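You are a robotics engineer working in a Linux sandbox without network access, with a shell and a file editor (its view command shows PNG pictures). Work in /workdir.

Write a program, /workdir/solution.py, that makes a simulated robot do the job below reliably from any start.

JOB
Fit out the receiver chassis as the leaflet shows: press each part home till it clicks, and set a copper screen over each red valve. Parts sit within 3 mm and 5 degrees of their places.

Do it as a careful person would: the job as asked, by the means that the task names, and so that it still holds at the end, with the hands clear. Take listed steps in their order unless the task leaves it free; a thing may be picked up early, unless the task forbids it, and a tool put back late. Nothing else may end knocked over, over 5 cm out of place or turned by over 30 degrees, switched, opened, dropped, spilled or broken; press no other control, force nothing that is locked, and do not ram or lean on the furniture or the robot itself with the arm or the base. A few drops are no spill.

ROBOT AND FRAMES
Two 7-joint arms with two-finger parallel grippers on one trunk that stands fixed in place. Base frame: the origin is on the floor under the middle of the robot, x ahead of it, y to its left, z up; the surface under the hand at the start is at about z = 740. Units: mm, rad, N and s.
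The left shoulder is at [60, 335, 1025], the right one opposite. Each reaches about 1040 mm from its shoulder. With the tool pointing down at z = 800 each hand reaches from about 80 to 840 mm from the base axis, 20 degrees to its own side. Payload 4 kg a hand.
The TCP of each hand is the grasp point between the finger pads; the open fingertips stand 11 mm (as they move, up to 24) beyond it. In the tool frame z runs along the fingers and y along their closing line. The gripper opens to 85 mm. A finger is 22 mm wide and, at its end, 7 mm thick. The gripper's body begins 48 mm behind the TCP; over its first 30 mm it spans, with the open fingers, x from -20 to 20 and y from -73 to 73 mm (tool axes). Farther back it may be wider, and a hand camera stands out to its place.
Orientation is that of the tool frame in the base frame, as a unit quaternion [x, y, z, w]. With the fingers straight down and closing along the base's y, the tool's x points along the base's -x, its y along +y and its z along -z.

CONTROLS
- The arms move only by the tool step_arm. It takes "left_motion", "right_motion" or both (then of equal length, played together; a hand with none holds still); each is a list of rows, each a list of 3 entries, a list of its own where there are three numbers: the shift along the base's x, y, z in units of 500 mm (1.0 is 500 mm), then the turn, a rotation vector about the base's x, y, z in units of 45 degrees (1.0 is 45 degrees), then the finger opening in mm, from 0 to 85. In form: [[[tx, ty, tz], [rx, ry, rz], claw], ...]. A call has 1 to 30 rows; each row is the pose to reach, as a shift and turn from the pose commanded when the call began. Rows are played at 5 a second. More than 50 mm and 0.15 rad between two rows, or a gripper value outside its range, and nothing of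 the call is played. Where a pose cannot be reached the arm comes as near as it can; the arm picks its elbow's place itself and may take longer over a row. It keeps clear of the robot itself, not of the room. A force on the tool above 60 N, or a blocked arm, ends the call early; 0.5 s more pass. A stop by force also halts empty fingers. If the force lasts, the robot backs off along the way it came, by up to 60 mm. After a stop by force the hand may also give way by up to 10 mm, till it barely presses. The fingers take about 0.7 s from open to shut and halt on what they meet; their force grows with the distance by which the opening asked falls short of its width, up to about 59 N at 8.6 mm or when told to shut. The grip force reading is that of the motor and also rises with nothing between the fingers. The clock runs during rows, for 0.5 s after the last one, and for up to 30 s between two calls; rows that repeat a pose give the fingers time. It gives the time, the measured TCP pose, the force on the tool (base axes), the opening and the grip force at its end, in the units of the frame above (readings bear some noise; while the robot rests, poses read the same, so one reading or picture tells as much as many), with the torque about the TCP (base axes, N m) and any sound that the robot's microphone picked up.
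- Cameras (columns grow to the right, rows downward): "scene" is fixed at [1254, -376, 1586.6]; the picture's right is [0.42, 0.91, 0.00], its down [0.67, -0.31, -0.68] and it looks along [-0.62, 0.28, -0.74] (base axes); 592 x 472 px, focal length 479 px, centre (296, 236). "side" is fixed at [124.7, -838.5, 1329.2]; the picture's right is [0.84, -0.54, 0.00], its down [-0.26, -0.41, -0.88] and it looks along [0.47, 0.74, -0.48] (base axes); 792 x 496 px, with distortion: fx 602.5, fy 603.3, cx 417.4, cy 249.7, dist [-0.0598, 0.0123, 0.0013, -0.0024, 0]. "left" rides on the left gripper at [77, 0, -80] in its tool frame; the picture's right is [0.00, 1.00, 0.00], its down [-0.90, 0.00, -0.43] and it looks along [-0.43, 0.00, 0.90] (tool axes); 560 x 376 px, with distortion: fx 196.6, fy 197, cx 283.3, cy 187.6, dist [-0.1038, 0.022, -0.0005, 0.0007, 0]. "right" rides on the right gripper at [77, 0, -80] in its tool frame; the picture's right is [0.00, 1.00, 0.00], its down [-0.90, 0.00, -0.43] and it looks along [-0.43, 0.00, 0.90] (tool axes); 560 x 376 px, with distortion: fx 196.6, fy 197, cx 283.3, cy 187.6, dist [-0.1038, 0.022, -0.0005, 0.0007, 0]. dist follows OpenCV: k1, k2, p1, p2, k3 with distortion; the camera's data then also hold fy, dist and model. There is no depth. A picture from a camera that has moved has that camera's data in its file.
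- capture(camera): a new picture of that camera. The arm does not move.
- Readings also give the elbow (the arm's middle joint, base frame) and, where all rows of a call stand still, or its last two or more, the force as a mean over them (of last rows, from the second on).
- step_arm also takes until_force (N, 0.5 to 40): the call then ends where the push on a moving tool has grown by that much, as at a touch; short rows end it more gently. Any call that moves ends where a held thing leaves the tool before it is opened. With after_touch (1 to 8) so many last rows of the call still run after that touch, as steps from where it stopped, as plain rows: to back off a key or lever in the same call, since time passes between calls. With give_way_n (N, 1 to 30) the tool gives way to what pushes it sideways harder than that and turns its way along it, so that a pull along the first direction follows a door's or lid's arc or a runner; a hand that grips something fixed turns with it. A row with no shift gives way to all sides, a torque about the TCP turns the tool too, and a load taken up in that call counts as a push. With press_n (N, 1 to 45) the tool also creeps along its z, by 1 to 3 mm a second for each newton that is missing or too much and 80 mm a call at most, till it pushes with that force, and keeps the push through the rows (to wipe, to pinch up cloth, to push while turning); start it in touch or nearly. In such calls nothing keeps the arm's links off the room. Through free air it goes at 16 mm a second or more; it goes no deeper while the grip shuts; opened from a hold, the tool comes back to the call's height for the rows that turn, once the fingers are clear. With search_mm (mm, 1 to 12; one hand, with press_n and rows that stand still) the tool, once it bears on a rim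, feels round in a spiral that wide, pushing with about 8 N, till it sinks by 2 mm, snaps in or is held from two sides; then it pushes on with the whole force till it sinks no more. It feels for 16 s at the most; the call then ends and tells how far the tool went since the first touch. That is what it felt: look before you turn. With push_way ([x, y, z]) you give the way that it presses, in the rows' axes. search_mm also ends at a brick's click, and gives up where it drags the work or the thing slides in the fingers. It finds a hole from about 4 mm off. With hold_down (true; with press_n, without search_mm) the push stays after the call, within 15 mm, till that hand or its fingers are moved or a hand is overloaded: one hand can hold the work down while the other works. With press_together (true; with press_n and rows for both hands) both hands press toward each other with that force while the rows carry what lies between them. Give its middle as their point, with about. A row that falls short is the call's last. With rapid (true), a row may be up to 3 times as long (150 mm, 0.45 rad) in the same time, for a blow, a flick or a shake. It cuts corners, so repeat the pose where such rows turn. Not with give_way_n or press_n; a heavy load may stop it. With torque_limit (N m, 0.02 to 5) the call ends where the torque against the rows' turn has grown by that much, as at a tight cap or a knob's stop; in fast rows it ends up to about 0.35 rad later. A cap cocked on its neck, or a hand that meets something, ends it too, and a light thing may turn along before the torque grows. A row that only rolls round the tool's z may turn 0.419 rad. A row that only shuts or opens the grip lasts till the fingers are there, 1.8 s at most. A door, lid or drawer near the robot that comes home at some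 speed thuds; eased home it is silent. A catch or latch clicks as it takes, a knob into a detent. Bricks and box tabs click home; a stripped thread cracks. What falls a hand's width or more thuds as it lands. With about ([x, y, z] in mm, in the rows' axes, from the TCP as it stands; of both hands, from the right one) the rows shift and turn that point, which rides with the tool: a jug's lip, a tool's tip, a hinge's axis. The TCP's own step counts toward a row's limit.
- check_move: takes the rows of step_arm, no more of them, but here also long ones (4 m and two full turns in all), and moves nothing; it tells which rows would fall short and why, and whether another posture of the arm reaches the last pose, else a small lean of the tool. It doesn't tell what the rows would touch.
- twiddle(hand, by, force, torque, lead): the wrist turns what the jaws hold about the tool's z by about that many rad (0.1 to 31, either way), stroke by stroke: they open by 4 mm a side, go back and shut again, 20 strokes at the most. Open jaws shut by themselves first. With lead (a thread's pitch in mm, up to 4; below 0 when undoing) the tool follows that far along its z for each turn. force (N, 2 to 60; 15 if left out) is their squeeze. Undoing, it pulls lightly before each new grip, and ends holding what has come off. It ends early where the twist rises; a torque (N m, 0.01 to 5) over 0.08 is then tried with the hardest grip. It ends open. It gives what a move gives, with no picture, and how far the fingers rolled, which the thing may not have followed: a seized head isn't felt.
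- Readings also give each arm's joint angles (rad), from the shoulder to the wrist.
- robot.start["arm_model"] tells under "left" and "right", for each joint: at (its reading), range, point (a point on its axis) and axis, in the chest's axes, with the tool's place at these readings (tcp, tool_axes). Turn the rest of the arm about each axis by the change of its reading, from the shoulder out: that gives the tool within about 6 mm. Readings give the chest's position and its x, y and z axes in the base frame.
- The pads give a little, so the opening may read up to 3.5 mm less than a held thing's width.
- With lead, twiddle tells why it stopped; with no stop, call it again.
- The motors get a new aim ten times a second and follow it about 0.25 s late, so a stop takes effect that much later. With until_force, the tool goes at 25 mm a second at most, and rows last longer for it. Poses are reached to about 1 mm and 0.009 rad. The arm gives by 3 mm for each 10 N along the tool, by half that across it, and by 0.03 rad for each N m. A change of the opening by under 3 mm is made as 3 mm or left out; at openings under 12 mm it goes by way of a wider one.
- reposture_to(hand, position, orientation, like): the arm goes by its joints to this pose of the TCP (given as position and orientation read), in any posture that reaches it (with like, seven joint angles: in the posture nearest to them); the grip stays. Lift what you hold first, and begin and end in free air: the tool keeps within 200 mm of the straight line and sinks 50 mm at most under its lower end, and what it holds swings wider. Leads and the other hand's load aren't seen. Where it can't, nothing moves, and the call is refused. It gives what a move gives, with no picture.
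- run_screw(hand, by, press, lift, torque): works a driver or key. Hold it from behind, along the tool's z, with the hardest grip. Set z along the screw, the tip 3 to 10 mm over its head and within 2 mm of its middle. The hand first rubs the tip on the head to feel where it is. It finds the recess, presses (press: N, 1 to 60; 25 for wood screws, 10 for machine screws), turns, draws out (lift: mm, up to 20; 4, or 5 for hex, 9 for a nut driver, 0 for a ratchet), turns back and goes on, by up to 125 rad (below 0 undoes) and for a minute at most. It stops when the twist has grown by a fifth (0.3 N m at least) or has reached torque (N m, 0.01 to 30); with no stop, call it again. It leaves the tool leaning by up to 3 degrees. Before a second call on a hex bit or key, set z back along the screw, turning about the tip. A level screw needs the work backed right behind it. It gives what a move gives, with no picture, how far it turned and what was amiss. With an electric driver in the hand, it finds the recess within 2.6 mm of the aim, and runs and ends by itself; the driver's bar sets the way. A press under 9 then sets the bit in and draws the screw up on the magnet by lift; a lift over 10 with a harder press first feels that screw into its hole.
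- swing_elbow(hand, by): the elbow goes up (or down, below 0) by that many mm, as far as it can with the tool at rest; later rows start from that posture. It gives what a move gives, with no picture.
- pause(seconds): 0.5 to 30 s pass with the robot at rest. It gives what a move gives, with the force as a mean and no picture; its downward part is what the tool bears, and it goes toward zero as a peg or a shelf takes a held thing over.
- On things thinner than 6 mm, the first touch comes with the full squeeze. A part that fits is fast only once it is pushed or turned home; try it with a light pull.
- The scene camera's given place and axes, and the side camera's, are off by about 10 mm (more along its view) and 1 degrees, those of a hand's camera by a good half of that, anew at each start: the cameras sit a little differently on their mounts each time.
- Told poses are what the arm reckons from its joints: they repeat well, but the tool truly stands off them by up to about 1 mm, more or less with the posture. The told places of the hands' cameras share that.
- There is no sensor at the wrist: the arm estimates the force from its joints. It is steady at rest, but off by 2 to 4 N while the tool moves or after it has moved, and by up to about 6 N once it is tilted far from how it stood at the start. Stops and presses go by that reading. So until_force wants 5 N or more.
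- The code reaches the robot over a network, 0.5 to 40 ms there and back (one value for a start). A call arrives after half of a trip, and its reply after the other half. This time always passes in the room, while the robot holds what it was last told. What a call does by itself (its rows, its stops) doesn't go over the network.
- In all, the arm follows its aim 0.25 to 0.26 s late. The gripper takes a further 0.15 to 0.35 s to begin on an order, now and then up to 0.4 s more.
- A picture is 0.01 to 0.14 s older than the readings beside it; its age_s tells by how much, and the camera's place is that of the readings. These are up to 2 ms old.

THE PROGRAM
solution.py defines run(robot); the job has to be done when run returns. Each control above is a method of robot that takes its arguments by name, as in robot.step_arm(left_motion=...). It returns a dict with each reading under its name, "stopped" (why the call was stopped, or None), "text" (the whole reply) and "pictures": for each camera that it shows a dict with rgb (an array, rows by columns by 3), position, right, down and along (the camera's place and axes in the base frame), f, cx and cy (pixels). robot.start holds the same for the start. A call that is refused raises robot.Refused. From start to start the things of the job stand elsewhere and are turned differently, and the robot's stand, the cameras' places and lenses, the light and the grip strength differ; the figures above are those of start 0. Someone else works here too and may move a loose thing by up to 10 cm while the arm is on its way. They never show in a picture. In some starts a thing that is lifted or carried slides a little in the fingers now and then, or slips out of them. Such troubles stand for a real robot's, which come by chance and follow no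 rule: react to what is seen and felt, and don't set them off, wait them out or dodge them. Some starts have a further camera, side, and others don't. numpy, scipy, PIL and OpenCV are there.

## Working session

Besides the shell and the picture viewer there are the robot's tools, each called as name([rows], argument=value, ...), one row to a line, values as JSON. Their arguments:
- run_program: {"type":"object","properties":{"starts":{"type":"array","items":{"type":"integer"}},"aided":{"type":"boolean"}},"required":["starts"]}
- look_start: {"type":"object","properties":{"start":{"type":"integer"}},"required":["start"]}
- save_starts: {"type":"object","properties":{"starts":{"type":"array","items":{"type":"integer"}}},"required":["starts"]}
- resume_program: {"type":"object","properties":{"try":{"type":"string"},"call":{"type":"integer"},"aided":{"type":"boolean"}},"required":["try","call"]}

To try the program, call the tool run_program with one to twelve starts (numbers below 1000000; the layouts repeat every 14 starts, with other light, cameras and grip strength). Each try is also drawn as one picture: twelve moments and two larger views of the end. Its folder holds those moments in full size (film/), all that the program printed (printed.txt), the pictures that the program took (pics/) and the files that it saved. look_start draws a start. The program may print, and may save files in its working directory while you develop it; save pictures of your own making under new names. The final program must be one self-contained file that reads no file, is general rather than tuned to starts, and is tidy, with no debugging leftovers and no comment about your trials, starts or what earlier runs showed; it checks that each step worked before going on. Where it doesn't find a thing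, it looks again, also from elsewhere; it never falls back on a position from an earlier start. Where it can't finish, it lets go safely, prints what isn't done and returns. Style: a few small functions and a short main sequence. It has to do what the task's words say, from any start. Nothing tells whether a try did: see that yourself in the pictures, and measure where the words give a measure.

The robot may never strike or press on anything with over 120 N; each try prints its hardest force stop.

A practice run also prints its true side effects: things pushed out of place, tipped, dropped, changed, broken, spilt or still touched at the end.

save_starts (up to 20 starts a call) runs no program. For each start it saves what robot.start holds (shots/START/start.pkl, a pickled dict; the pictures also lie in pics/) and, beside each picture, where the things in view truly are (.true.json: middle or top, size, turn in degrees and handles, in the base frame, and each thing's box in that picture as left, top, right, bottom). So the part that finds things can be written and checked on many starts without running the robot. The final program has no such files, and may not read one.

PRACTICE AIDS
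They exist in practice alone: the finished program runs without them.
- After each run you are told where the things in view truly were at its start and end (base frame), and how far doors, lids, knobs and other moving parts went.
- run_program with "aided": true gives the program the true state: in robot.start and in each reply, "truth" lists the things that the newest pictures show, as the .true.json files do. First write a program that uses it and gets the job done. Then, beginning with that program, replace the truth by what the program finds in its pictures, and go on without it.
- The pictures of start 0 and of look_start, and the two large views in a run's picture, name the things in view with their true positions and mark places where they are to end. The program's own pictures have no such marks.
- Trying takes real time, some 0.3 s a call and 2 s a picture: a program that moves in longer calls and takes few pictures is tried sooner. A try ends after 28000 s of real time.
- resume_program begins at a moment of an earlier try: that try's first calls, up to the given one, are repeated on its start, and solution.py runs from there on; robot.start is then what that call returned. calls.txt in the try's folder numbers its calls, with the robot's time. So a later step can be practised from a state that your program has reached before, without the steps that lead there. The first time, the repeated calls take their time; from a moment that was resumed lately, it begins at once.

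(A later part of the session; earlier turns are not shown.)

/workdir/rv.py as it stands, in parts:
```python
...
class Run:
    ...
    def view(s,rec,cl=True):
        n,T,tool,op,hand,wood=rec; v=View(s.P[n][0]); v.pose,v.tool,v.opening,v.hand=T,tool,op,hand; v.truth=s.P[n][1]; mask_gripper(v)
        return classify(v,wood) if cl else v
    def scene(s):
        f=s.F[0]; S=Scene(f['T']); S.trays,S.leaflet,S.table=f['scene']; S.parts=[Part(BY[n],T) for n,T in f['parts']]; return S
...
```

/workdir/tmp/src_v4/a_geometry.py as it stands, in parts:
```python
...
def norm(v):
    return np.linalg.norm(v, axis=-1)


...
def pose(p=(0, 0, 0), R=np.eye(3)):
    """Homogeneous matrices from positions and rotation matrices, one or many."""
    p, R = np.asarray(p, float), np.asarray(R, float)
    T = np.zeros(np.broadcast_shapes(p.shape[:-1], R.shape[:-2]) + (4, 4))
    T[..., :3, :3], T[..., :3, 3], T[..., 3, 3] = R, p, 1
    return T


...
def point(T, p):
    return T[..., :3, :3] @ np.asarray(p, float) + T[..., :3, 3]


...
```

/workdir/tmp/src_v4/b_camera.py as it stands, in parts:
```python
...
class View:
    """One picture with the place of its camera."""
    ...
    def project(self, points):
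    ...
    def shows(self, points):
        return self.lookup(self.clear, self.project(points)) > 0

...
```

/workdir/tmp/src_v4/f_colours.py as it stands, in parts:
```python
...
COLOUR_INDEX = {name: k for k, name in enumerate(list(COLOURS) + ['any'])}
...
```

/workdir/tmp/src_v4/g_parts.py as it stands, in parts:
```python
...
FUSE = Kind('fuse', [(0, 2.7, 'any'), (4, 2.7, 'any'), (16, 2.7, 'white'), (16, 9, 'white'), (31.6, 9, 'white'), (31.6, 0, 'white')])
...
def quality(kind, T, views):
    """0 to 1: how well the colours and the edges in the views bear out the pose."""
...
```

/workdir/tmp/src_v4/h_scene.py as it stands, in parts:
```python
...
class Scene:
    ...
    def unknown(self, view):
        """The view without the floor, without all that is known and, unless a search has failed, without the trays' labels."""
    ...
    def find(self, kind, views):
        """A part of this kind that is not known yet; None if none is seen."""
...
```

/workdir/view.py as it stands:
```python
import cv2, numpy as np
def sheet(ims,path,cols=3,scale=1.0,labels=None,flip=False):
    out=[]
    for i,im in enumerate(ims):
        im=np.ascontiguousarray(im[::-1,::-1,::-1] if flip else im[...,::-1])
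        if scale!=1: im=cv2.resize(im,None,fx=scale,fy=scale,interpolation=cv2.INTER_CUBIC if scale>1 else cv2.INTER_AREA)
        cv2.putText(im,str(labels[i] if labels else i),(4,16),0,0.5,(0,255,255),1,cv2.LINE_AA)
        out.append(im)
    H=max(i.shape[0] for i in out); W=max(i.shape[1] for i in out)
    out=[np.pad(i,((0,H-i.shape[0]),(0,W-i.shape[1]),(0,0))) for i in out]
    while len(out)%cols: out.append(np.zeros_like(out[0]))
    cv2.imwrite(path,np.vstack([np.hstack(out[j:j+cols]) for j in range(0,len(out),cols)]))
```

```bash
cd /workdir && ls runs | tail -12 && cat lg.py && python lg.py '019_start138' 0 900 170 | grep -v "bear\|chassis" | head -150
```

```text
013_start122
013_start123
013_start124
013_start125
014_start123
015_start123
016_start123
017_start123
019_start126
019_start127
019_start128
019_start138
import sys,re,glob
# compact log: bear lines folded
for d in sorted(glob.glob('runs/'+sys.argv[1])):
    t0,t1=(map(float,sys.argv[2:4]) if len(sys.argv)>3 else (0,1e9))
    print('==',d); acc=[]
    for l in open(d+'/log.txt'):
        l=l.rstrip(); m=re.match(r'(\d+)#',l)
        if m and not t0<=int(m[1])<=t1: continue
        m=re.match(r'\d+#\d+\s+bear (\d+) (CLICK)? \[(.*?)\] \[(.*?)\]',l)
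        if m:
            p=m[3].split(); f=m[4].split(); acc.append((m[1],m[2],p,f)); continue
        if acc:
            ps=[a for a in acc if a[0]!='0']
            if ps: print('     ',' '.join(f"{float(a[3][2]):.0f}N:{a[2][2]}{'!' if a[1] else ''}" for a in ps),'xy',*ps[-1][2][:2],'side',max(round(abs(complex(float(a[3][0]),float(a[3][1])))) for a in ps))
            acc=[]
        l=re.sub(r'\s+',' ',l).replace('[ ','[').replace(' ]',']').replace('; the commanded pose is now the measured one','').replace('stopped in row 5','').replace('. ',' ').replace('.]',']')
        print(l[:int(sys.argv[4]) if len(sys.argv)>4 else 170])
== runs/019_start138
73#35 calibrated 1 0.34 [4 2.6 -0.4 -0.3 -1.9 -20.9 -0.2 0.9 -0.3 0 -0.4 -0.1 -0.2 0.1 -0 -0.2]
139#72 calibrated 5 0.69 [3 -3.6 0.4 4.7 -3.2 -21.7 -0.5 0.9 -0.7 -0 0.9 0.4 0 0.6 -0.2 -0.2]
139#72 explored [419.2 559.4 784] 45.04 [1, -1] True missing [] [8.3 8.8 8.6 7.9 8.1 7.6 7.8 8.9 8.3 6.9 6.7 7.8 7.3 9.3 9 9 6.3 8]
139#72 large knob left fit [219 1012.5 751.1] axis [0 -0 10] angle -15.00 [-0.8 0 29.3] 1.53
176#77 close [-0.8 -0.1 -0.1] 0.00 q 0.87 0.84 | true [-0.2 0.6 0] tilt 0
182#80 width 42.0 [-0.6 0.6 0.1] [-1.1 -0.2 -0.8]
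183#81 skim 7 4.20 35.00
199#91 down [-1.5 0.6 1.9] [-0.4 0.9 -0.5] [-0.6 -0.2 0.9] 41.2
      11N:1.8 23N:1.6 32N:0.5! xy -1.7 0.7 side 5
207#99 seat 1 tilt [-2.4 0.9] q 0.80 | true [-0.6 0.9 0] tilt 0
207#99 small knob left fit [638.1 117 751] axis [-0 0 10] angle 0.00 [2.5 0 29.1] 1.51
216#105 close [-0.7 -0.2 0] 0.01 q 0.94 0.94 | true [0.6 1.2 -0] tilt 0
222#108 width 27.9 [-0.1 0.6 0] [0.1 0.1 -0.4]
223#109 skim 7 0.00 35.00
236#118 down [-0.1 0 1.6] [-0.3 -1.2 0.6] [-1 -0.1 0.3] 27.5
      12N:1.4 22N:0.4! xy -0.5 0.1 side 3
244#125 seat 1 tilt [-1 -0.4] q 0.83 | true [-0.8 0.9 0] tilt 0
244#125 small knob left fit [151.7 658.9 759] axis [-0 0 10] angle -15.00 [-1.2 0 30.7] 1.68
250#130 close [-0.4 -0 0] 0.00 q 0.96 0.94 | true [-0.3 1.1 0] tilt 0
256#133 width 15.1 [0.3 0.6 0.4] [-0.4 0.7 -0.4]
259#134 MISHAP the fingers did not close on the part
267#141 near: small knob [88.9 720.2 759] [0 -0 10] 0.83 | true [-0.9 -0.2 -0] tilt 0
267#141 looked 2 missing []
267#141 small knob left fit [88.9 720.2 759] axis [0 -0 10] angle 0.00 [5 0 29.1] 1.57
280#146 close [0.2 -0.3 0] 0.00 q 0.96 0.92 | true [-1.2 0.1 -0] tilt 0
286#149 width 27.5 [-0.3 0.3 0.4] [-1 0 0.1]
287#150 skim 7 0.00 35.00
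300#159 down [-0.4 -0 12.4] [-0.4 0.4 1] [-0.5 0.4 0.1] 27.3
      12N:12. xy -0.5 0.4 side 3
      11N:1.6 20N:1.3 31N:-0.2! xy -0.6 -0.3 side 3
318#170 seat 1 tilt [-0.1 1.2] q 0.81 | true [-0.5 0.6 0] tilt 0
318#170 fuse left detour [769.7 376.5 757] axis [10 0.7 0] angle 105.00 [-21.3 0 24.6] 5.64
332#175 close [0.8 -0.4 -0] 1.32 q 0.84 0.83
338#178 width 17.6 [0.4 0.4 0.3] [0.8 -0.5 0]
339#179 skim 3 4.26 37.09
344#182 STOP reposture_to stopped (left hand): the held thing left the tool [-0.258, 1.072, -0.539, 0.977, 0.552, 1.009, 0.003] [-0.23, 1.065, -0.51, 0.969, 0.499, 1.052,
344#182 MISHAP the part slipped or met something
352#190 near: fuse [844.3 490.4 755.8] [-0 -0 10] 0.53
352#190 looked 3 missing []
352#190 fuse left fit [844.3 490.4 755.8] axis [-0 -0 10] angle -30.00 [-2.3 0 34.8] 0.68
366#195 close [0.3 3.1 0] 0.00 q 0.30 0.38
372#198 width 16.4 [-0 0 0] [0.7 0.1 0.4]
373#199 skim 4 5.22 35.00
386#206 down [0.1 0.6 15.8] [0.3 -0.6 -0.1] [0.2 1 0.7] 16.0
      10N:15.7 14N:15.6 xy -0.2 0.2 side 1
405#210 search [0.7 1.9 15.1] [-5.5 -1 7.8] None
      12N:15.2 21N:15.2 31N:14.8 39N:14.7 45N:14.6 xy 0.5 0.2 side 3
      9N:-0.6 19N:-0.6 29N:-0.7 38N:-0.8 45N:-0.9 xy -0.5 -0.9 side 2
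439#231 down [-0.1 0.4 -3.7] [-1.2 0 -0.9] [0.5 -0.6 -0.4] 0.0
      -0N:-8.5 xy -1.5 -0.3 side 1
450#239 down [0.5 0.9 -3.9] [-0.7 1.4 -0.4] [0.1 -1 0.2] 0.0
      0N:-8.7 xy -1.8 -0.3 side 2
454#243 MISHAP the part did not click
485#259 looked 3 missing ['fuse']
542#296 everywhere; missing ['fuse']
578#310 everywhere; missing ['fuse']
578#310 NO MOVE fuse []
642#348 everywhere; missing []
642#348 fuse left detour [45.2 689.4 750.1] axis [-7.4 5.5 3.8] angle 75.00 [-21.3 0 32.4] 51.50
662#353 close [-0.5 -2 -1.1] 22.40 q 0.39 0.34
668#356 width 6.1 [-0.4 0.1 -0.5] [-0.2 -1.6 0]
670#357 MISHAP the fingers did not close on the part
690#371 near: fuse [79.3 656.4 757] [8.2 -5.8 -0] 0.54
690#371 looked 3 missing []
690#371 fuse left detour [79.3 656.4 757] axis [8.2 -5.8 -0] angle -90.00 [-22.1 0 28.5] 51.50
701#376 close [0.7 2.4 -0] 0.13 q 0.49 0.51
706#379 width 6.1 [-0.1 -0.2 -0.2] [-0.4 -0.9 1.7]
708#380 MISHAP the fingers did not close on the part
716#386 looked 2 missing ['fuse']
716#386 lamp left detour [385.8 383.4 748] axis [9.5 -3.2 -0] angle 90.00 [-22.1 0 19] 7.05
731#392 close [-0.8 -0.3 0] 0.28 q 0.45 0.35
731#392 MISHAP the part is not where it was
738#399 near: lamp [385.4 383.5 748] [9.5 -3.1 0] 0.72
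738#399 looked 2 missing ['fuse']
738#399 lamp left detour [385.4 383.5 748] axis [9.5 -3.1 0] angle -90.00 [-22.1 0 19] 7.18
752#404 close [-0.1 -0.1 -0] 1.87 q 0.51 0.53
758#407 width 16.0 [-0.5 0.3 -0.3] [-1 -1.1 0.4]
760#408 skim 4 17.87 45.08
777#415 down [0.5 0.1 -0.9] [-1.4 -1.1 0] [0.8 -0.5 0.6] 16.0
789#425 near: lamp [509.8 673.6 748] [-8 -5.9 0] 0.82
789#425 looked 3 missing ['fuse']
789#425 lamp left fit [509.8 673.6 748] axis [-8 -5.9 0] angle -60.00 [-21.3 0 26.3] 5.65
801#430 close [0.1 -0.1 -0] 0.29 q 0.65 0.59
807#433 width 15.5 [-0.1 0.2 0] [0.5 -0.3 0]
808#434 skim 6 11.53 35.00
823#443 down [-0.7 0.1 10.6] [0.3 0 1.1] [1.2 0.4 -1] 15.5
      -0N:5.3 5N:2.4 15N:1.7 24N:1.4 32N:-0.4 35N:-4.2 xy -1.2 -3.8 side 6
847#460 down [-0.5 0.3 -0.2] [-0.1 0.3 0.3] [-0.2 -0.6 -0.8] 0.0
      11N:-0.5 21N:-0.7 29N:-1.5! xy -0.6 -0.4 side 3
854#467 seat 1 tilt [-1 0.9] q 0.58
854#467 capacitor left fit [467.6 227.1 755] axis [9.9 -1.6 0] angle 60.00 [-15.7 0 37] 2.12
864#472 close [-0.8 0 -0] 0.05 q 0.74 0.75 | true [0.2 0.9 0.1] tilt 90
870#475 width 30.0 [-0.6 -0.1 0.1] [0.1 0.3 -0.7]
872#476 skim 4 5.00 35.00
886#483 down [-0.4 0.3 1.5] [0.3 -0.4 1.7] [0.8 2.1 -0.9] 30.0
      10N:1.2 14N:1.1 22N:-0.2! xy -0.7 -0.5 side 2
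894#491 seat 1 tilt [0.1 0.5] q 0.82 | true [-0.3 0.8 0.2] tilt 0
894#491 capacitor left fit [650.4 445.5 763] axis [-3.9 -9.2 -0] angle -60.00 [-15.7 0 37] 2.14
```

```bash
cd /workdir && export OMP_NUM_THREADS=1 OPENBLAS_NUM_THREADS=1 && cat rv2.py; python rv.py 019_start138 again,close 320 720; python lg.py '019_start138' 894 2100 150 | grep -v "bear\|chassis\|close\|width\|skim" | head -150
```

```text
from rv import *
# python rv2.py 'GLOB' tags [kinds] [cols]
ims=[];lab=[]
for d in sorted(glob.glob('runs/'+sys.argv[1])):
    R=Run(d[5:])
    for f in R.F:
        if f['tag'] in sys.argv[2].split(',') and (len(sys.argv)<4 or any(k in f['kind'] for k in sys.argv[3].split(','))):
            for r in f['views'][-2:]:
                ims.append(draw(R.view(r,False),BY[f['kind']],f['T'],size=170,others=[f['nominal']] if 'nominal' in f else [f['seat']] if 'seat' in f else [])); lab.append(f"{d[-3:]} {f['t']:.0f}")
sheet(ims[:64],'tmp/a.png',min(8,len(ims)),labels=lab)
== runs/019_start138
894#491 seat 1 tilt [0.1 0.5] q 0.82 | true [-0.3 0.8 0.2] tilt 0
894#491 capacitor left fit [650.4 445.5 763] axis [-3.9 -9.2 -0] angle -60.00 [-15.7 0 37] 2.14
925#508 down [-0.8 -0.1 0.7] [-0.6 -0.9 2] [1.7 1.6 -1.5] 30.0
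      10N:0.4 14N:0.3 21N:-0.8! xy -0.4 -0.9 side 3
933#516 seat 1 tilt [-1.5 -0] q 0.49 | true [-0.8 0.1 0.2] tilt 0
933#516 square can left fit [163 780.6 781.3] axis [0 -0 10] angle 0.00 [-0 0 63.7] 0.00
967#536 down [-0.4 0.3 1.5] [-0.3 0.1 1] [0.4 0.1 -1] 31.9
      11N:1.4 13N:1.4 19N:0.2! xy -0.7 0.2 side 2
975#544 seat 1 tilt [0.9 -0.8] q 0.83 | true [-0.9 0.4 0.8] tilt 0
975#544 square can left fit [637.9 318.9 781.4] axis [-0 -0 10] angle 0.00 [-0 0 58.7] 0.00
1000#560 down [-0.2 -0.1 6.5] [-2.1 -0.9 2] [1.2 0.3 -1.8] 31.9
      3N:1.6 11N:1.5 20N:1.3 29N:0.5! xy -1.3 -0.5 side 4
1009#569 seat 1 tilt [-0.9 -0.4] q 0.81 | true [-0.9 0.1 0.8] tilt 0
1009#569 blue coil left fit [192.1 833.1 763] axis [-2.3 -9.7 0] angle -60.00 [-15.7 0 48.5] 2.60
1044#591 down [-0.3 0.2 0.7] [-1.3 0.9 2.1] [1.6 -2.2 -1.3] 30.0
      13N:0.3 23N:-0.9! xy -0.8 0.4 side 5
1051#598 seat 1 tilt [0.9 -0.2] q 0.77 | true [-0.7 1 0] tilt 0
1051#598 green coil left detour [263 877.1 762.9] axis [1.2 -9.9 0] angle 60.00 [-15.7 0 33.5] 3.59
1087#619 down CLICK [0.2 0.3 0.7] [-0.9 -1.6 5.5] [0.4 -0.1 -0.4] 29.2
1102#631 near: green coil [353.1 895.1 774] [-0 -0 10] 0.68 | true [-1.1 0.9 0] tilt 0
1102#631 looked 3 missing ['fuse']
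1102#631 green coil left fit [353.1 895.1 774] axis [-0 -0 10] angle 0.00 [2.5 0 50.4] 0.00
1132#647 down [0.3 0.4 2.4] [1.5 -0.2 0.4] [-0.8 -0.7 0.5] 29.2
      10N:2.3 14N:2.3 24N:2. 32N:1.3! xy 0.4 -0. side 2
1141#656 seat 1 tilt [0.4 0.1] q 0.66 | true [-1 0.6 0] tilt 0
1141#656 red valve left fit [219.1 730 790] axis [0 0 10] angle 0.00 [-2.5 0 49.8] 0.00
1167#672 down [-0.4 0.1 6.9] [-0.6 0.7 2.5] [0.4 -0.5 -0.9] 29.6
      7N:4.9 12N:3.6 14N:-0.3! xy -0.5 -0.3 side 3
1172#677 SPOILED [-3.3 1.6 3.9]
1177#681 seat 1 tilt [3.3 -4.1] q 0.81 | true [2.5 -2 2] tilt 7
1186#688 seat 4 tilt [4.6 -3.9] q 0.77 | true [2.5 -2 2] tilt 7
1200#692 straighten 31.3 [0.1 -0.6 -0.2] [0.2 -2.8 -0.5] 0.90 CLICK
1212#702 seat 4 tilt [0.5 -2.7] q 0.80 | true [-0.5 -1 2] tilt 3
1212#702 red valve left detour [439.1 757.1 755.4] axis [-9.9 1.2 0] angle -90.00 [-16.3 0 46] 3.22
1253#723 down CLICK [-0.5 0.3 0.1] [-1 1 1.7] [0.4 -1.2 -2.1] 30.9
1264#733 near: red valve [630.3 318.6 763.5] [-7.7 -6.4 0] 0.94 | true [0.7 1.4 -0.5] tilt 90
1264#733 looked 3 missing ['fuse']
1264#733 red valve left fit [630.3 318.6 763.5] axis [-7.7 -6.4 0] angle 45.00 [-14.3 0 67.8] 1.66
1302#755 down [-0.5 0 10.3] [-0.3 1.8 1.7] [-0.4 -1.4 -2.3] 30.0
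      8N:7.6 11N:5.9 14N:5. 14N:1.2! xy -1.4 0.1 side 2
1311#764 seat 1 tilt [0.3 -0.7] q 0.83 | true [-0.4 0.7 0] tilt 1
1311#764 copper screen left fit [315.8 806.1 785] axis [-0 -0 10] angle 15.00 [-3.3 0 61.8] 0.07
1342#780 down [0.4 -0.3 0.2] [-0.1 -0.9 0.8] [-0.4 0.3 -0.9] 42.0
      12N:0.1 xy 0.2 -0.2 side 2
1349#786 seat 1 tilt [0.3 0.4] q 0.50 | true [-0.5 1 0] tilt 0
1349#786 copper screen left fit [300.2 416.9 776.9] axis [-0 0 10] angle -30.00 [-3.8 0 69.5] 0.27
1382#802 down [-0.4 0 -0.1] [-1.4 0.7 0.4] [-0.2 -2.1 -1.7] 42.0
      10N:-0.2 15N:-0.2 xy -0.8 -0.1 side 3
1390#809 seat 1 tilt [-0.4 -0.4] q 0.43 | true [-0.4 -0.3 0] tilt 0
1390#809 gold valve left fit [679.1 545.8 755.5] axis [-8.6 5.2 0] angle -45.00 [-14.3 0 52.8] 1.69
1422#830 down [-0.6 -0.2 7] [-0.9 -0.6 2.7] [0.4 0.8 -2] 30.9
      9N:5.5 11N:3.9 12N:-0.6! xy -1. -0.7 side 3
1427#835 SPOILED [-4.6 -0.9 5.4]
1432#839 seat 1 tilt [5.2 6.6] q 0.65 | true [2.7 2.5 2] tilt 6
1440#846 seat 4 tilt [4.6 2.6] q 0.64 | true [2.7 2.5 2] tilt 6
1452#850 straighten 30.0 [0 -0 0.6] [-1.7 -1.5 -0.4] -1.00 CLICK
1463#860 seat 4 tilt [0.1 -0] q 0.65 | true [-0.3 0.5 1] tilt 1
1463#860 clear valve left fit [509.3 333.3 763.5] axis [9.9 1.5 0] angle 60.00 [-15.6 0 77.9] 3.17
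1499#881 down [0.4 0.3 13.3] [-0.3 -0.6 0.8] [0.7 -0.7 -1.1] 30.0
      10N:13.2 13N:13.1 xy -0.8 0.4 side 2
1519#885 search [-1 -2.6 6.9] [8.3 -2.4 5.2] None
      12N:7.1 15N:3.4! xy -0.6 -0.5 side 4
1524#890 SPOILED [7.9 -3.3 5.7]
1530#894 seat 1 tilt [-5.5 3.5] q 0.55 | true [-4.9 3.4 1] tilt 7
1539#900 seat 4 tilt [-4.8 4.4] q 0.55 | true [-4.9 3.4 1] tilt 7
1555#904 straighten 30.9 [0.1 -0.2 0.3] [-2 1 -1.1] -1.00 CLICK
1567#914 seat 4 tilt [-0 -1.2] q 0.57 | true [-0.9 0.4 1] tilt 1
1567#914 clear valve left detour [14.4 890.8 755.4] axis [-6.4 7.7 0] angle 90.00 [-13.8 0 66] 3.87
1602#928 down CLICK [-0.1 -0.7 1.5] [-0.2 -0.7 -0.2] [-0.3 0.3 -0.5] 30.9
1614#938 near: clear valve [25.7 926.7 755.5] [6.8 -7.3 -0] 0.75 | true [-1.7 1.3 0.5] tilt 90
1614#938 looked 3 missing ['fuse']
1614#938 clear valve left fit [25.7 926.7 755.5] axis [6.8 -7.3 -0] angle -45.00 [-14.3 0 72.8] 1.54
1655#958 down [-1.1 0.2 8.1] [-0.4 0 1.3] [-0.5 -0.5 -1.3] 30.4
      8N:6.3 12N:5.2 11N:1.! xy -1.5 0.2 side 3
1663#966 seat 1 tilt [-0.1 -1.6] q 0.61 | true [-0.3 0.5 0] tilt 1
1710#1001 everywhere; missing ['fuse']
1739#1017 everywhere; missing ['fuse']
1739#1017 NO MOVE fuse []
1792#1052 everywhere; missing []
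1792#1052 fuse left detour [537.2 208.3 749] axis [8.3 -5.6 -0] angle 90.00 [-22.1 0 23.5] 7.39
1832#1071 looked 3 missing ['fuse']
1881#1106 everywhere; missing []
1881#1106 fuse left detour [549.9 208.5 751.9] axis [5.7 -7.9 2.1] angle 90.00 [-22.1 0 28.5] 6.46
1919#1124 looked 3 missing ['fuse']
1980#1161 everywhere; missing ['fuse']
2011#1177 everywhere; missing ['fuse']
2011#1177 NO MOVE fuse []
2029#1184 seat 3 tilt [0.9 -0.3] q 0.65 | true [-0.3 0.5 1] tilt 1
2035#1190 seat 3 tilt [0.1 -1] q 0.60 | true [-0.3 0.5 0] tilt 1
2042#1196 seat 3 tilt [-0.1 -0.8] q 0.52 | true [-0.9 0.4 1] tilt 1
2049#1198 done ['fuse']
```

View /workdir/tmp/a.png

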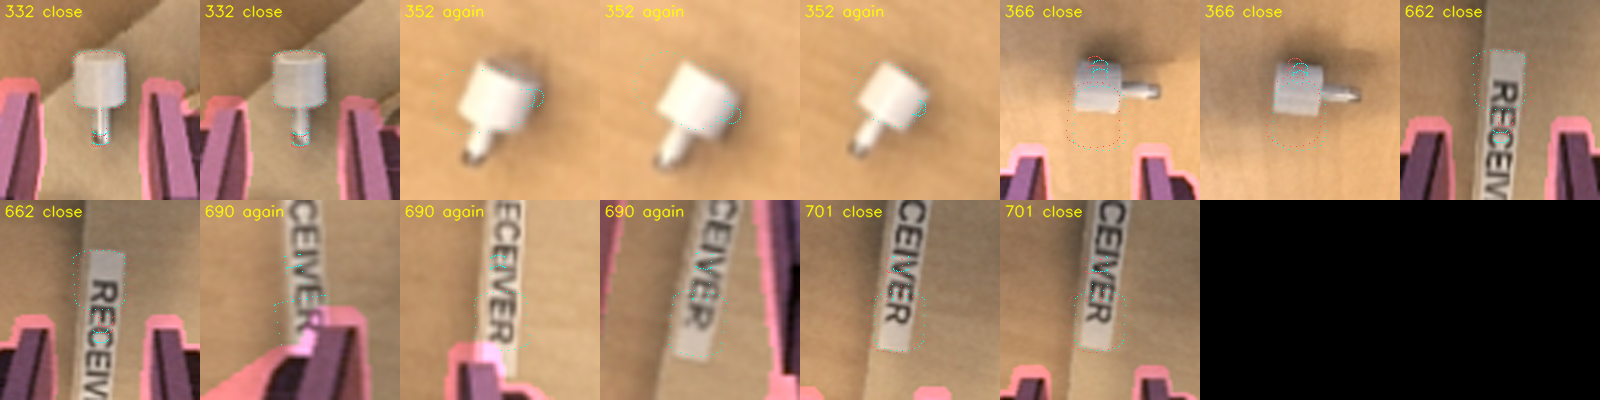

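```bash
cd /workdir && export OMP_NUM_THREADS=1 OPENBLAS_NUM_THREADS=1 && cat src/f_colours.py src/b_camera.py && cat > t32.py <<'E'
from rv import *
R=Run('019_start138'); S=R.scene(); f=[f for f in R.F if f['tag']=='again' and 350<f['t']<354][0]; V=[R.view(r) for r in f['views']]
S.parts=[p for p in S.parts if p.kind is not FUSE]
import h_scene
o=h_scene.search
def s(kind,views,spot,floor,standing):
    T=o(kind,views,spot,floor,standing); print('seed',spot,floor,standing,len(views),'->',point(T,kind.middle),T[:3,2]*10,round(quality(kind,T,views),2)); return T
h_scene.search=s
for i in range(2):
    p=S.find(FUSE,V); print(p.middle,p.pose[:3,2],p.fit)
ims=[]
for v in V:
    u=v.project(p.middle).astype(int); c=lambda a:cv2.resize(a[max(u[1]-40,0):u[1]+40,max(u[0]-40,0):u[0]+40],(240,240),interpolation=cv2.INTER_NEAREST)
    ims+=[c(np.uint8(v.rgb)),c(np.dstack([v.chances[COLOUR_INDEX['white']]]*3)),c(np.dstack([S.unknown(v).clear*255]*3))]
sheet(ims,'tmp/a.png',3,labels=['']*9)
E
python t32.py; ls runs/019_start138 runs/019_start138/film
```

```text
from e_motion import *

# ------------------------------------------------------------------- colours
# Features: log red/green, log blue/green and log brightness, each relative to the table's wood.
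# A row holds a colour's three means, three spreads and three correlations.

COLOURS = {
    'wood':   [-0.01, 0.03, 0.02, 0.03, 0.06, 0.17, -0.66, -0.28, -0.04],
    'tray':   [-0.09, 0.10, 0.20, 0.03, 0.03, 0.17, -0.49, -0.40, 0.25],
    'paint':  [-0.37, 0.44, -0.11, 0.04, 0.03, 0.23, -0.54, -0.05, 0.06],
    'black':  [-0.15, 0.27, -0.92, 0.09, 0.15, 0.35, -0.89, -0.54, 0.39],
    'brown':  [0.07, 0.16, -0.82, 0.11, 0.14, 0.39, -0.74, -0.79, 0.83],
    'red':    [0.81, 0.29, -0.48, 0.15, 0.12, 0.28, -0.25, -0.39, 0.71],
    'green':  [-0.88, -0.08, -0.47, 0.08, 0.09, 0.24, 0.22, -0.03, 0.66],
    'blue':   [-0.62, 0.92, -0.32, 0.06, 0.05, 0.23, -0.72, 0.02, -0.02],
    'yellow': [-0.06, -0.65, 0.06, 0.04, 0.22, 0.22, -0.69, -0.52, 0.32],
    'gold':   [0.01, -0.64, -0.13, 0.06, 0.13, 0.26, -0.83, -0.69, 0.54],
    'brass':  [0.01, -0.42, -0.24, 0.08, 0.18, 0.34, -0.80, -0.66, 0.55],
    'copper': [0.46, -0.39, -0.65, 0.13, 0.20, 0.34, -0.60, -0.65, 0.21],
    'orange': [0.35, -0.67, -0.12, 0.06, 0.32, 0.19, -0.81, -0.69, 0.50],
    'white':  [-0.23, 0.35, 0.40, 0.04, 0.05, 0.22, -0.70, -0.43, 0.34],
    'glass':  [-0.19, 0.33, -0.14, 0.05, 0.06, 0.20, -0.78, 0.13, -0.20],
    'metal':  [-0.22, 0.37, 0.15, 0.04, 0.05, 0.42, -0.60, -0.65, 0.65],
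}
COLOUR_INDEX = {name: k for k, name in enumerate(list(COLOURS) + ['any'])}
ANY = COLOUR_INDEX['any']


def features(rgb):
    logs = np.log(rgb + np.float32(6))
    return np.stack([logs[..., 0] - logs[..., 1], logs[..., 2] - logs[..., 1], np.log(rgb.mean(-1, dtype=np.float32) + 6)], -1)


def wood_tone(views, chassis):
    """The features of the bare table in one camera's pictures."""
    spots = apply(chassis, grid(np.arange(-200, 300, 15), np.arange(-640, 641, 15), [TABLE - CHASSIS_TOP]))
    tones = np.vstack([features(view.rgb[tuple(view.project(spots[view.shows(spots)]).round().astype(int).T[::-1])])
                       for view in views])
    tones = tones[tones[:, 0] - tones[:, 1] > 0.3]
    return np.median(tones[tones[:, 0] > np.median(tones[:, 0])], 0)


def spot_chassis(views):
    """Rough pose of the blue-grey rectangle with wood around it."""
    cell, xs, ys = 8., np.arange(-150, 1250, 8.), np.arange(-1100, 1100, 8.)
    cells = grid(xs, ys, [CHASSIS_TOP - 5]).reshape(len(xs), len(ys), 3)
    paint, wood = np.zeros((2,) + cells.shape[:2], np.float32)
    for view in views:
        picture, pixels = features(cv2.blur(np.float32(view.rgb), (3, 3))), view.project(cells)
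        tones = np.stack([view.lookup(picture[..., k], pixels) for k in range(3)], -1)
        warmth = (tones[..., 0] - tones[..., 1]) * (tones[..., 2] > 4.2)
        off = tones - np.median(tones[warmth >= np.percentile(warmth[tones[..., 2] > 0], 88)], 0)
        paint += (norm(off[..., :2] - COLOURS['paint'][:2]) < 0.16) & (np.abs(off[..., 2] + 0.2) < 0.5)
        wood += (norm(off[..., :2] - COLOURS['tray'][:2]) < 0.17) & (np.abs(off[..., 2]) < 0.6)
    window = grid(np.arange(-32, 33) * cell, np.arange(-32, 33) * cell, [0]).reshape(65, 65, 3)
    best = (-np.inf,)
    for yaw in np.radians(np.arange(-90, 90, 3)):
        outside = (np.abs(window @ turn_z(yaw))[..., :2] - CHASSIS_HALF).max(-1)
        inner, border = (outside < 0) * 1., ((outside > 0) & (outside < 45)) * 1.
        score = np.maximum(cv2.filter2D(paint - wood, -1, inner / inner.sum()), 0) * cv2.filter2D(wood, -1, border / border.sum())
        i, j = np.unravel_index(score.argmax(), score.shape)
        best = max(best, (score[i, j], xs[i], ys[j], yaw))
    return on_table(*best[1:], CHASSIS_TOP) @ pose(-CHASSIS_MIDDLE)


def classify(view, wood):
    """Gives the view, for each colour, the chance (0 to 255) that a pixel has it."""
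    tones = features(cv2.GaussianBlur(np.float32(view.rgb), (0, 0), 0.6)).reshape(-1, 3) - wood.astype(np.float32)
    odds = np.full((len(COLOUR_INDEX), len(tones)), 0.3, np.float32)
    for k, (*mean, a, b, c, ab, ac, bc) in enumerate(COLOURS.values()):
        root = np.linalg.cholesky(np.outer([a, b, c], [a, b, c]) * [[1, ab, ac], [ab, 1, bc], [ac, bc, 1]])
        off = (tones - np.float32(mean)) @ np.float32(inv(root).T)
        odds[k] = 1 / np.linalg.det(root) / (1 + np.einsum('ij,ij->i', off, off) / 9) ** 6
    rivalry = np.float32([1 if name in ('wood', 'tray', 'paint', 'any') else 0.15 for name in COLOUR_INDEX])
    rivals = rivalry @ odds
    view.chances = np.array([np.uint8(255 * own / (rivals + (1 - weight) * own)).reshape(view.clear.shape)
                             for own, weight in zip(odds, rivalry)])
    view.wood = wood  # dev
    return view
from a_geometry import *
import copy
from scipy.ndimage import map_coordinates

# ------------------------------------------------------------------ pictures


class View:
    """One picture with the place of its camera."""

    def __init__(self, picture):
        self.rgb = np.ascontiguousarray(picture['rgb'], np.uint8)
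        self.number = picture.get('number')  # dev
        self.pose = self.told = pose(picture['position'], axes(picture['along'], picture['right']))
        self.focal = np.array([picture['f'], picture.get('fy', picture['f'])])
        self.centre = np.array([picture['cx'], picture['cy']]) - 0.5
        self.dist = picture.get('dist', np.zeros(5))
        self.size = np.array(self.rgb.shape[1::-1])
        self.clear = np.ones(self.rgb.shape[:2], np.uint8)

    @property
    def eye(self):
        return self.pose[:3, 3]

    def correct(self, trim):
        """Places a hand's camera by thirteen numbers: its offset on the mount, and the errors of the joints."""
        nominal = stray(self.hand, self.joints, trim[6:]) @ self.told
        self.pose, self.tool = nominal @ nudge(trim[:6]), nominal @ inv(self.mount)
        return self

    def project(self, points):
        local = (points - self.eye) @ self.pose[:3, :3]
        depth = np.maximum(local[..., 2], 0.2 * norm(local))
        x, y = local[..., 0] / depth, local[..., 1] / depth
        k1, k2, p1, p2, k3 = self.dist
        r2 = x * x + y * y
        gain = 1 + r2 * (k1 + r2 * (k2 + r2 * k3))
        return np.stack([x * gain + 2 * p1 * x * y + p2 * (r2 + 2 * x * x),
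                         y * gain + 2 * p2 * x * y + p1 * (r2 + 2 * y * y)], -1) * self.focal + self.centre

    def lookup(self, image, pixels):
        """Nearest values of an image; 0 outside it and where the gripper is in the way."""
        at = np.rint(pixels).astype(int)
        u, v = np.clip(at[..., 0], 0, self.size[0] - 1), np.clip(at[..., 1], 0, self.size[1] - 1)
        return image[v, u] * ((u == at[..., 0]) & (v == at[..., 1]) & (self.clear[v, u] > 0))

    def shows(self, points):
        return self.lookup(self.clear, self.project(points)) > 0

    def cover(self, image, points, value, rim=0):
        """Paints the outline of a convex body into an image."""
        hull = cv2.convexHull(np.clip(self.project(points), -4000, 4000).round().astype(np.int32))
        cv2.fillConvexPoly(image, hull, value)
        if rim:
            cv2.polylines(image, [hull], True, value, 2 * rim)

    def without(self, bodies):
        """A copy in which these convex bodies are masked."""
        view = copy.copy(self)
        view.clear = self.clear.copy()
        for corners in bodies:
            if self.shows(corners).any():
                self.cover(view.clear, corners, 0, rim=1)
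        return view

    def rays(self):
        """Directions of view on a grid of every fourth pixel."""
        pixels = grid(np.arange(1.5, self.size[1], 4), np.arange(1.5, self.size[0], 4))[:, ::-1]
        flat = cv2.undistortPoints(((pixels - self.centre) / self.focal)[:, None], np.eye(3), np.array(self.dist, float))[:, 0]
        return (np.c_[flat, np.ones(len(flat))] @ self.pose[:3, :3].T).reshape(self.size[1] // 4, -1, 3)

    def across(self, points, tangents, outward):
        """Pixels of edge points, and the unit normals of those edges in the picture."""
        pixels = self.project(points)
        normals = unit(self.project(points + 0.1 * tangents) - pixels)[:, ::-1] * [1, -1]
        side = ((self.project(points + 0.1 * outward) - pixels) * normals).sum(-1)
        return pixels, normals * np.where(side < 0, -1, 1)[:, None]


def scan(image, pixels, normals, steps):
    """Values of an image along a short line through each pixel."""
    at = pixels[:, None] + steps[:, None] * normals[:, None]
    return map_coordinates(image, [at[..., 1], at[..., 0]], order=1, mode='nearest')


def peaks(response, steps):
    """Place and height of each row's highest value; height 0 where that is no true peak."""
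    rows, k = np.arange(len(response)), np.clip(response.argmax(1), 1, len(steps) - 2)
    before, top, after = response[rows, k - 1], response[rows, k], response[rows, k + 1]
    shift = np.clip(0.5 * (before - after) / np.minimum(before - 2 * top + after, -1e-6), -1, 1)
    return steps[k] + shift * (steps[1] - steps[0]), top * (top >= np.maximum(before, after))


def solve(misses, prior):
    """The six numbers that keep both lists of misses small; outliers in the first list count for little."""
    def linear(function):
        at = function(np.zeros(6))
        return at, np.array([function(step) - at for step in np.eye(6) * 0.01]).T * 100
    (r, J), (p, P), x = linear(misses), linear(prior), np.zeros(6)
    for scale in (3, 2, 1.2, 0.8, 0.6, 0.6):
        weighted = J.T / (1 + ((r + J @ x) / scale) ** 2)
        x = -np.linalg.solve(weighted @ J + P.T @ P + 0.02 * np.eye(6), weighted @ r + P.T @ p)
    return x


def nudge(x):
    """Small motion from three shifts in mm and three turns in hundredths of a radian."""
    return pose(x[:3], turn(np.asarray(x[3:6]) / 100))
seed [849.  494.8 749. ] (np.float64(740.0), np.float64(740.0)) False 3 -> [842.8 501.1 748.9] [ 5.4 -8.3  1.4] 0.81
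seed [844.  489.8 762.1] (np.float64(740.0), np.float64(740.0)) True 3 -> [845.6 489.8 755.7] [-3.5 -0.5  9.3] 0.51
[843.3 500.8 749. ] [ 0.6 -0.8  0. ] 0.8706641006725123
seed [849.  494.8 749. ] (np.float64(740.0), np.float64(740.0)) False 3 -> [843.  501.2 748.9] [ 5.3 -8.3  1.6] 0.8
seed [844.  489.8 762.1] (np.float64(740.0), np.float64(740.0)) True 3 -> [847.  490.4 754.4] [-5.9 -0.2  8.1] 0.58
[843.4 500.7 749. ] [ 0.6 -0.8  0. ] 0.8622557668109044
runs/019_start138:
calls.txt
film
film.png
fits.pkl
log.txt
pics
pics.pkl
printed.txt
solution.py

runs/019_start138/film:
00_0s.png
01_52s.png
02_106s.png
03_200s.png
04_310s.png
05_502s.png
06_697s.png
07_909s.png
08_1121s.png
09_1382s.png
10_1703s.png
11_2049s.png
```

View /workdir/tmp/a.png

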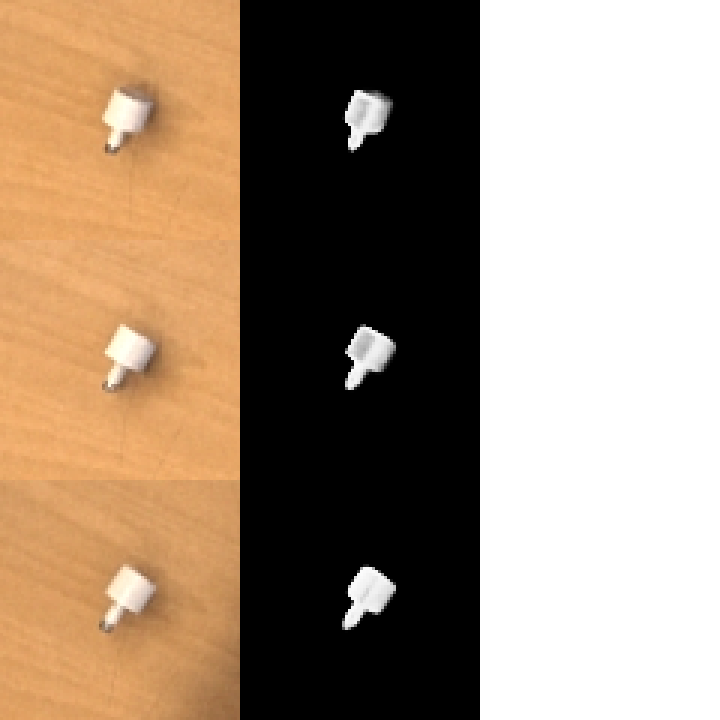

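View /workdir/runs/019_start138/film.png

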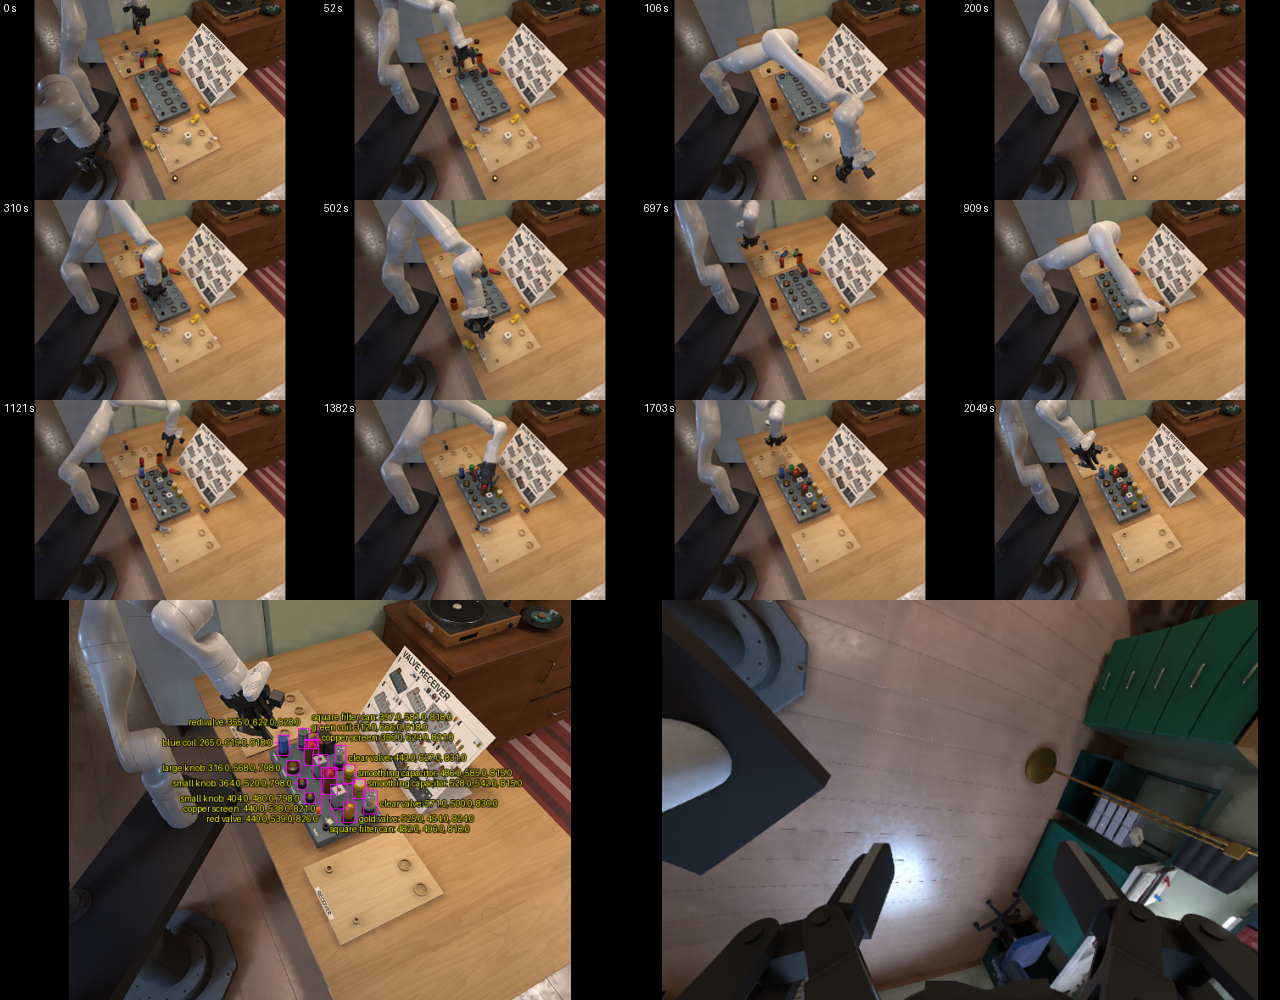

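```bash
cd /workdir && export OMP_NUM_THREADS=1 OPENBLAS_NUM_THREADS=1 && cat > t33.py <<'E'
from rv import *
import re
R=Run('019_start138'); S=R.scene(); c=point(S.chassis,[-60,-140,10]); ims=[];lab=[]
for n,(p,t) in enumerate(R.P):
    v=View(p)
    if norm(v.eye-c)<300 and v.shows(c[None])[0] and n>20:
        u=v.project(c); w=int(150*197/norm(v.eye-c))|1
        ims.append(cv2.resize(cv2.getRectSubPix(v.rgb,(w,w),tuple(map(float,u))),(240,240),interpolation=cv2.INTER_CUBIC)); lab.append(str(n))
print(len(ims)); sheet(ims[:32],'tmp/a.png',8,labels=lab)
E
python t33.py; python lg.py '019_start12[678]' 0 2100 150 | grep -A7 "MISHAP\|HIGH\|REFUSED\|NO MOVE\|everywhere\|SHORT\|==" | grep -v "bear\|chassis" | head -120
```

```text
72
== runs/019_start126
86#47 calibrated 11 0.30 [-0.8 1.9 -0.1 -0.4 -1.7 -10.2 -0.4 -0.7 -0.4 -0.5 1.2 -0 0.3 -2.8 -1.7 0 -2.4 -0.3 -7.1 0.9 -0.1 -0.1 -1.4 0.3 0.6 -0.5 0.5 
86#47 explored [642.2 -51.1 784] -0.08 [1, -1] True missing [] [7.3 7.7 8.2 8 7.6 6.7 8.2 9.1 9.2 6.7 5.7 7.2 6.4 9.2 8.5 8.4 6.5 7.6]
86#47 large knob left fit [797.6 43.6 751] axis [-0 -0 10] angle 15.00 [-0.8 0 29.3] 3.11
128#55 close [-0.4 -0.4 -0.1] 0.01 q 0.78 0.81 | true [-0.2 1.8 0] tilt 0
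133#58 width 42.0 [-0.1 -0.2 0.4] [0.2 -1 0.8]
135#59 skim 4 40.05 35.00
--
== runs/019_start127
89#48 calibrated 11 0.26 [3.5 4.3 0 -4.7 1.2 9.6 0.4 -0.6 -0.7 -0.7 -1.3 0.7 0.2 0.9 -0.1 -0 2.5 2.6 -4 0.7 0.6 0.3 -0.6 1.8 0.2 -0.5 -2.2 -1.9 -0]
89#48 explored [642.5 100.3 784] 0.02 [1, -1] True missing [] [8.8 8.3 8.3 7.7 8.9 7.8 8.2 9.5 9.2 7.4 6 7.8 7.8 8.7 8.5 8.7 7.9 7.2]
89#48 large knob left fit [715.3 339.3 759] axis [-0 -0 10] angle 0.00 [2.5 0 27.6] 1.53
133#56 close [-0.8 0.3 -0] 0.00 q 0.95 0.94 | true [0.5 -0.6 -0] tilt 0
139#59 width 41.6 [0.1 0.3 0.2] [-1 0.4 2.4]
140#60 skim 5 15.02 35.00
--
523#299 MISHAP the part slipped or met something
530#307 looked 3 missing ['square can']
530#307 square can left fit [627 425.2 781.5] axis [-0 -0 10] angle 0.00 [-0 0 58.7] 0.32
550#315 close [-0.2 -1 -0.2] 0.00 q 0.76 0.72 | true [0.2 0.8 0.7] tilt 0
556#318 width 32.0 [0.1 -0.1 0.6] [-0.1 -0.8 1.4]
557#319 skim 4 42.85 35.00
569#326 down [0.1 -0.3 2] [-0.8 -0.5 1.7] [0.8 0.9 -0.8] 32.0
      8N:2.1 12N:2. 18N:1.9 23N:0.6! xy -0.4 -0.5 side 1
--
597#349 everywhere; missing ['square can']
628#366 everywhere; missing []
628#366 square can left fit [567.7 -169.3 764] axis [-9.9 1.2 0] angle -30.00 [-9.4 0 55.6] 1.01
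654#378 close [0.6 -0.2 0] 0.36 q 0.80 0.70 | true [-1.2 0.5 0] tilt 90
660#381 width 32.0 [-0.3 -0.2 0.3] [-0.6 -0.2 1.8]
661#382 skim 6 5.00 35.00
675#391 down [-0.2 -0.3 2.3] [-0.8 0.7 1.1] [0.2 0.4 1.8] 32.0
      7N:2.2 12N:2.1 17N:1.8 23N:1.5 29N:0.6! xy -0.3 0. side 1
--
941#549 MISHAP the part slipped or met something
952#559 near: copper screen [844.8 -237.1 761] [6.7 -7.4 0] 0.86 | true [-0.8 0.1 -0] tilt 90
952#559 looked 3 missing []
952#559 copper screen right fit [844.8 -237.1 761] axis [-6.7 7.4 -0] angle -30.00 [-8.8 0 69.5] 0.34
964#565 close [-0.2 -0.2 -0] 0.13 q 0.92 0.93 | true [-0.6 0.3 0] tilt 90
970#568 width 41.6 [-0.2 -0 -0.3] [1.1 2 0.4]
972#569 skim 6 8.63 102.15
990#578 down [-0.1 -0.2 0.3] [0.1 0.1 1.8] [-0.7 3 -2.3] 41.6
--
== runs/019_start128
82#51 calibrated 11 0.28 [0.8 -2.2 0.2 -3 -4.2 1.5 -0.6 0.3 1 0.1 0.6 -0.7 0.8 0.1 -0.4 0 4.2 -0.1 2.8 0.4 -0.9 0.3 1.3 1.8 1.3 -0.1 0.8 -0.9 -0.2]
82#51 explored [641.8 -50.2 784] 0.09 [1, -1] True missing [] [7.7 9.1 7.9 8.6 7.1 6 8.6 8.1 7.8 6.8 6.5 7.7 7.7 7.4 8.8 6.7 7.7 7.3]
82#51 large knob left fit [597 395.8 758.9] axis [-0.4 2.6 9.6] angle 0.00 [-2.5 0 25.1] 1.02
123#56 close [-0.6 0.4 -1.1] 5.91 q 0.92 0.87 | true [0.6 -1.2 0.2] tilt 22
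129#59 width 42.2 [0.2 0.4 0.8] [1.6 -1.5 3.1]
130#60 skim 5 5.06 35.00
--
761#451 MISHAP the part slipped or met something
769#459 near: blue coil [474.2 51.4 755] [-9.9 1.5 0] 0.89 | true [-0.2 0.6 0] tilt 90
769#459 looked 3 missing []
769#459 blue coil right fit [474.2 51.4 755] axis [-9.9 1.5 0] angle 45.00 [-14.4 0 43.4] 1.76
783#464 close [-1.7 0.1 0] 0.09 q 0.83 0.86 | true [1.5 0.4 0] tilt 90
789#467 width 30.0 [-0.3 -0.2 -0.3] [3.2 0.3 1.7]
790#468 skim 13 15.56 35.00
810#484 down [-0.4 -0.7 6.2] [0.7 -1 -1] [0.2 0.3 0.5] 29.6
```

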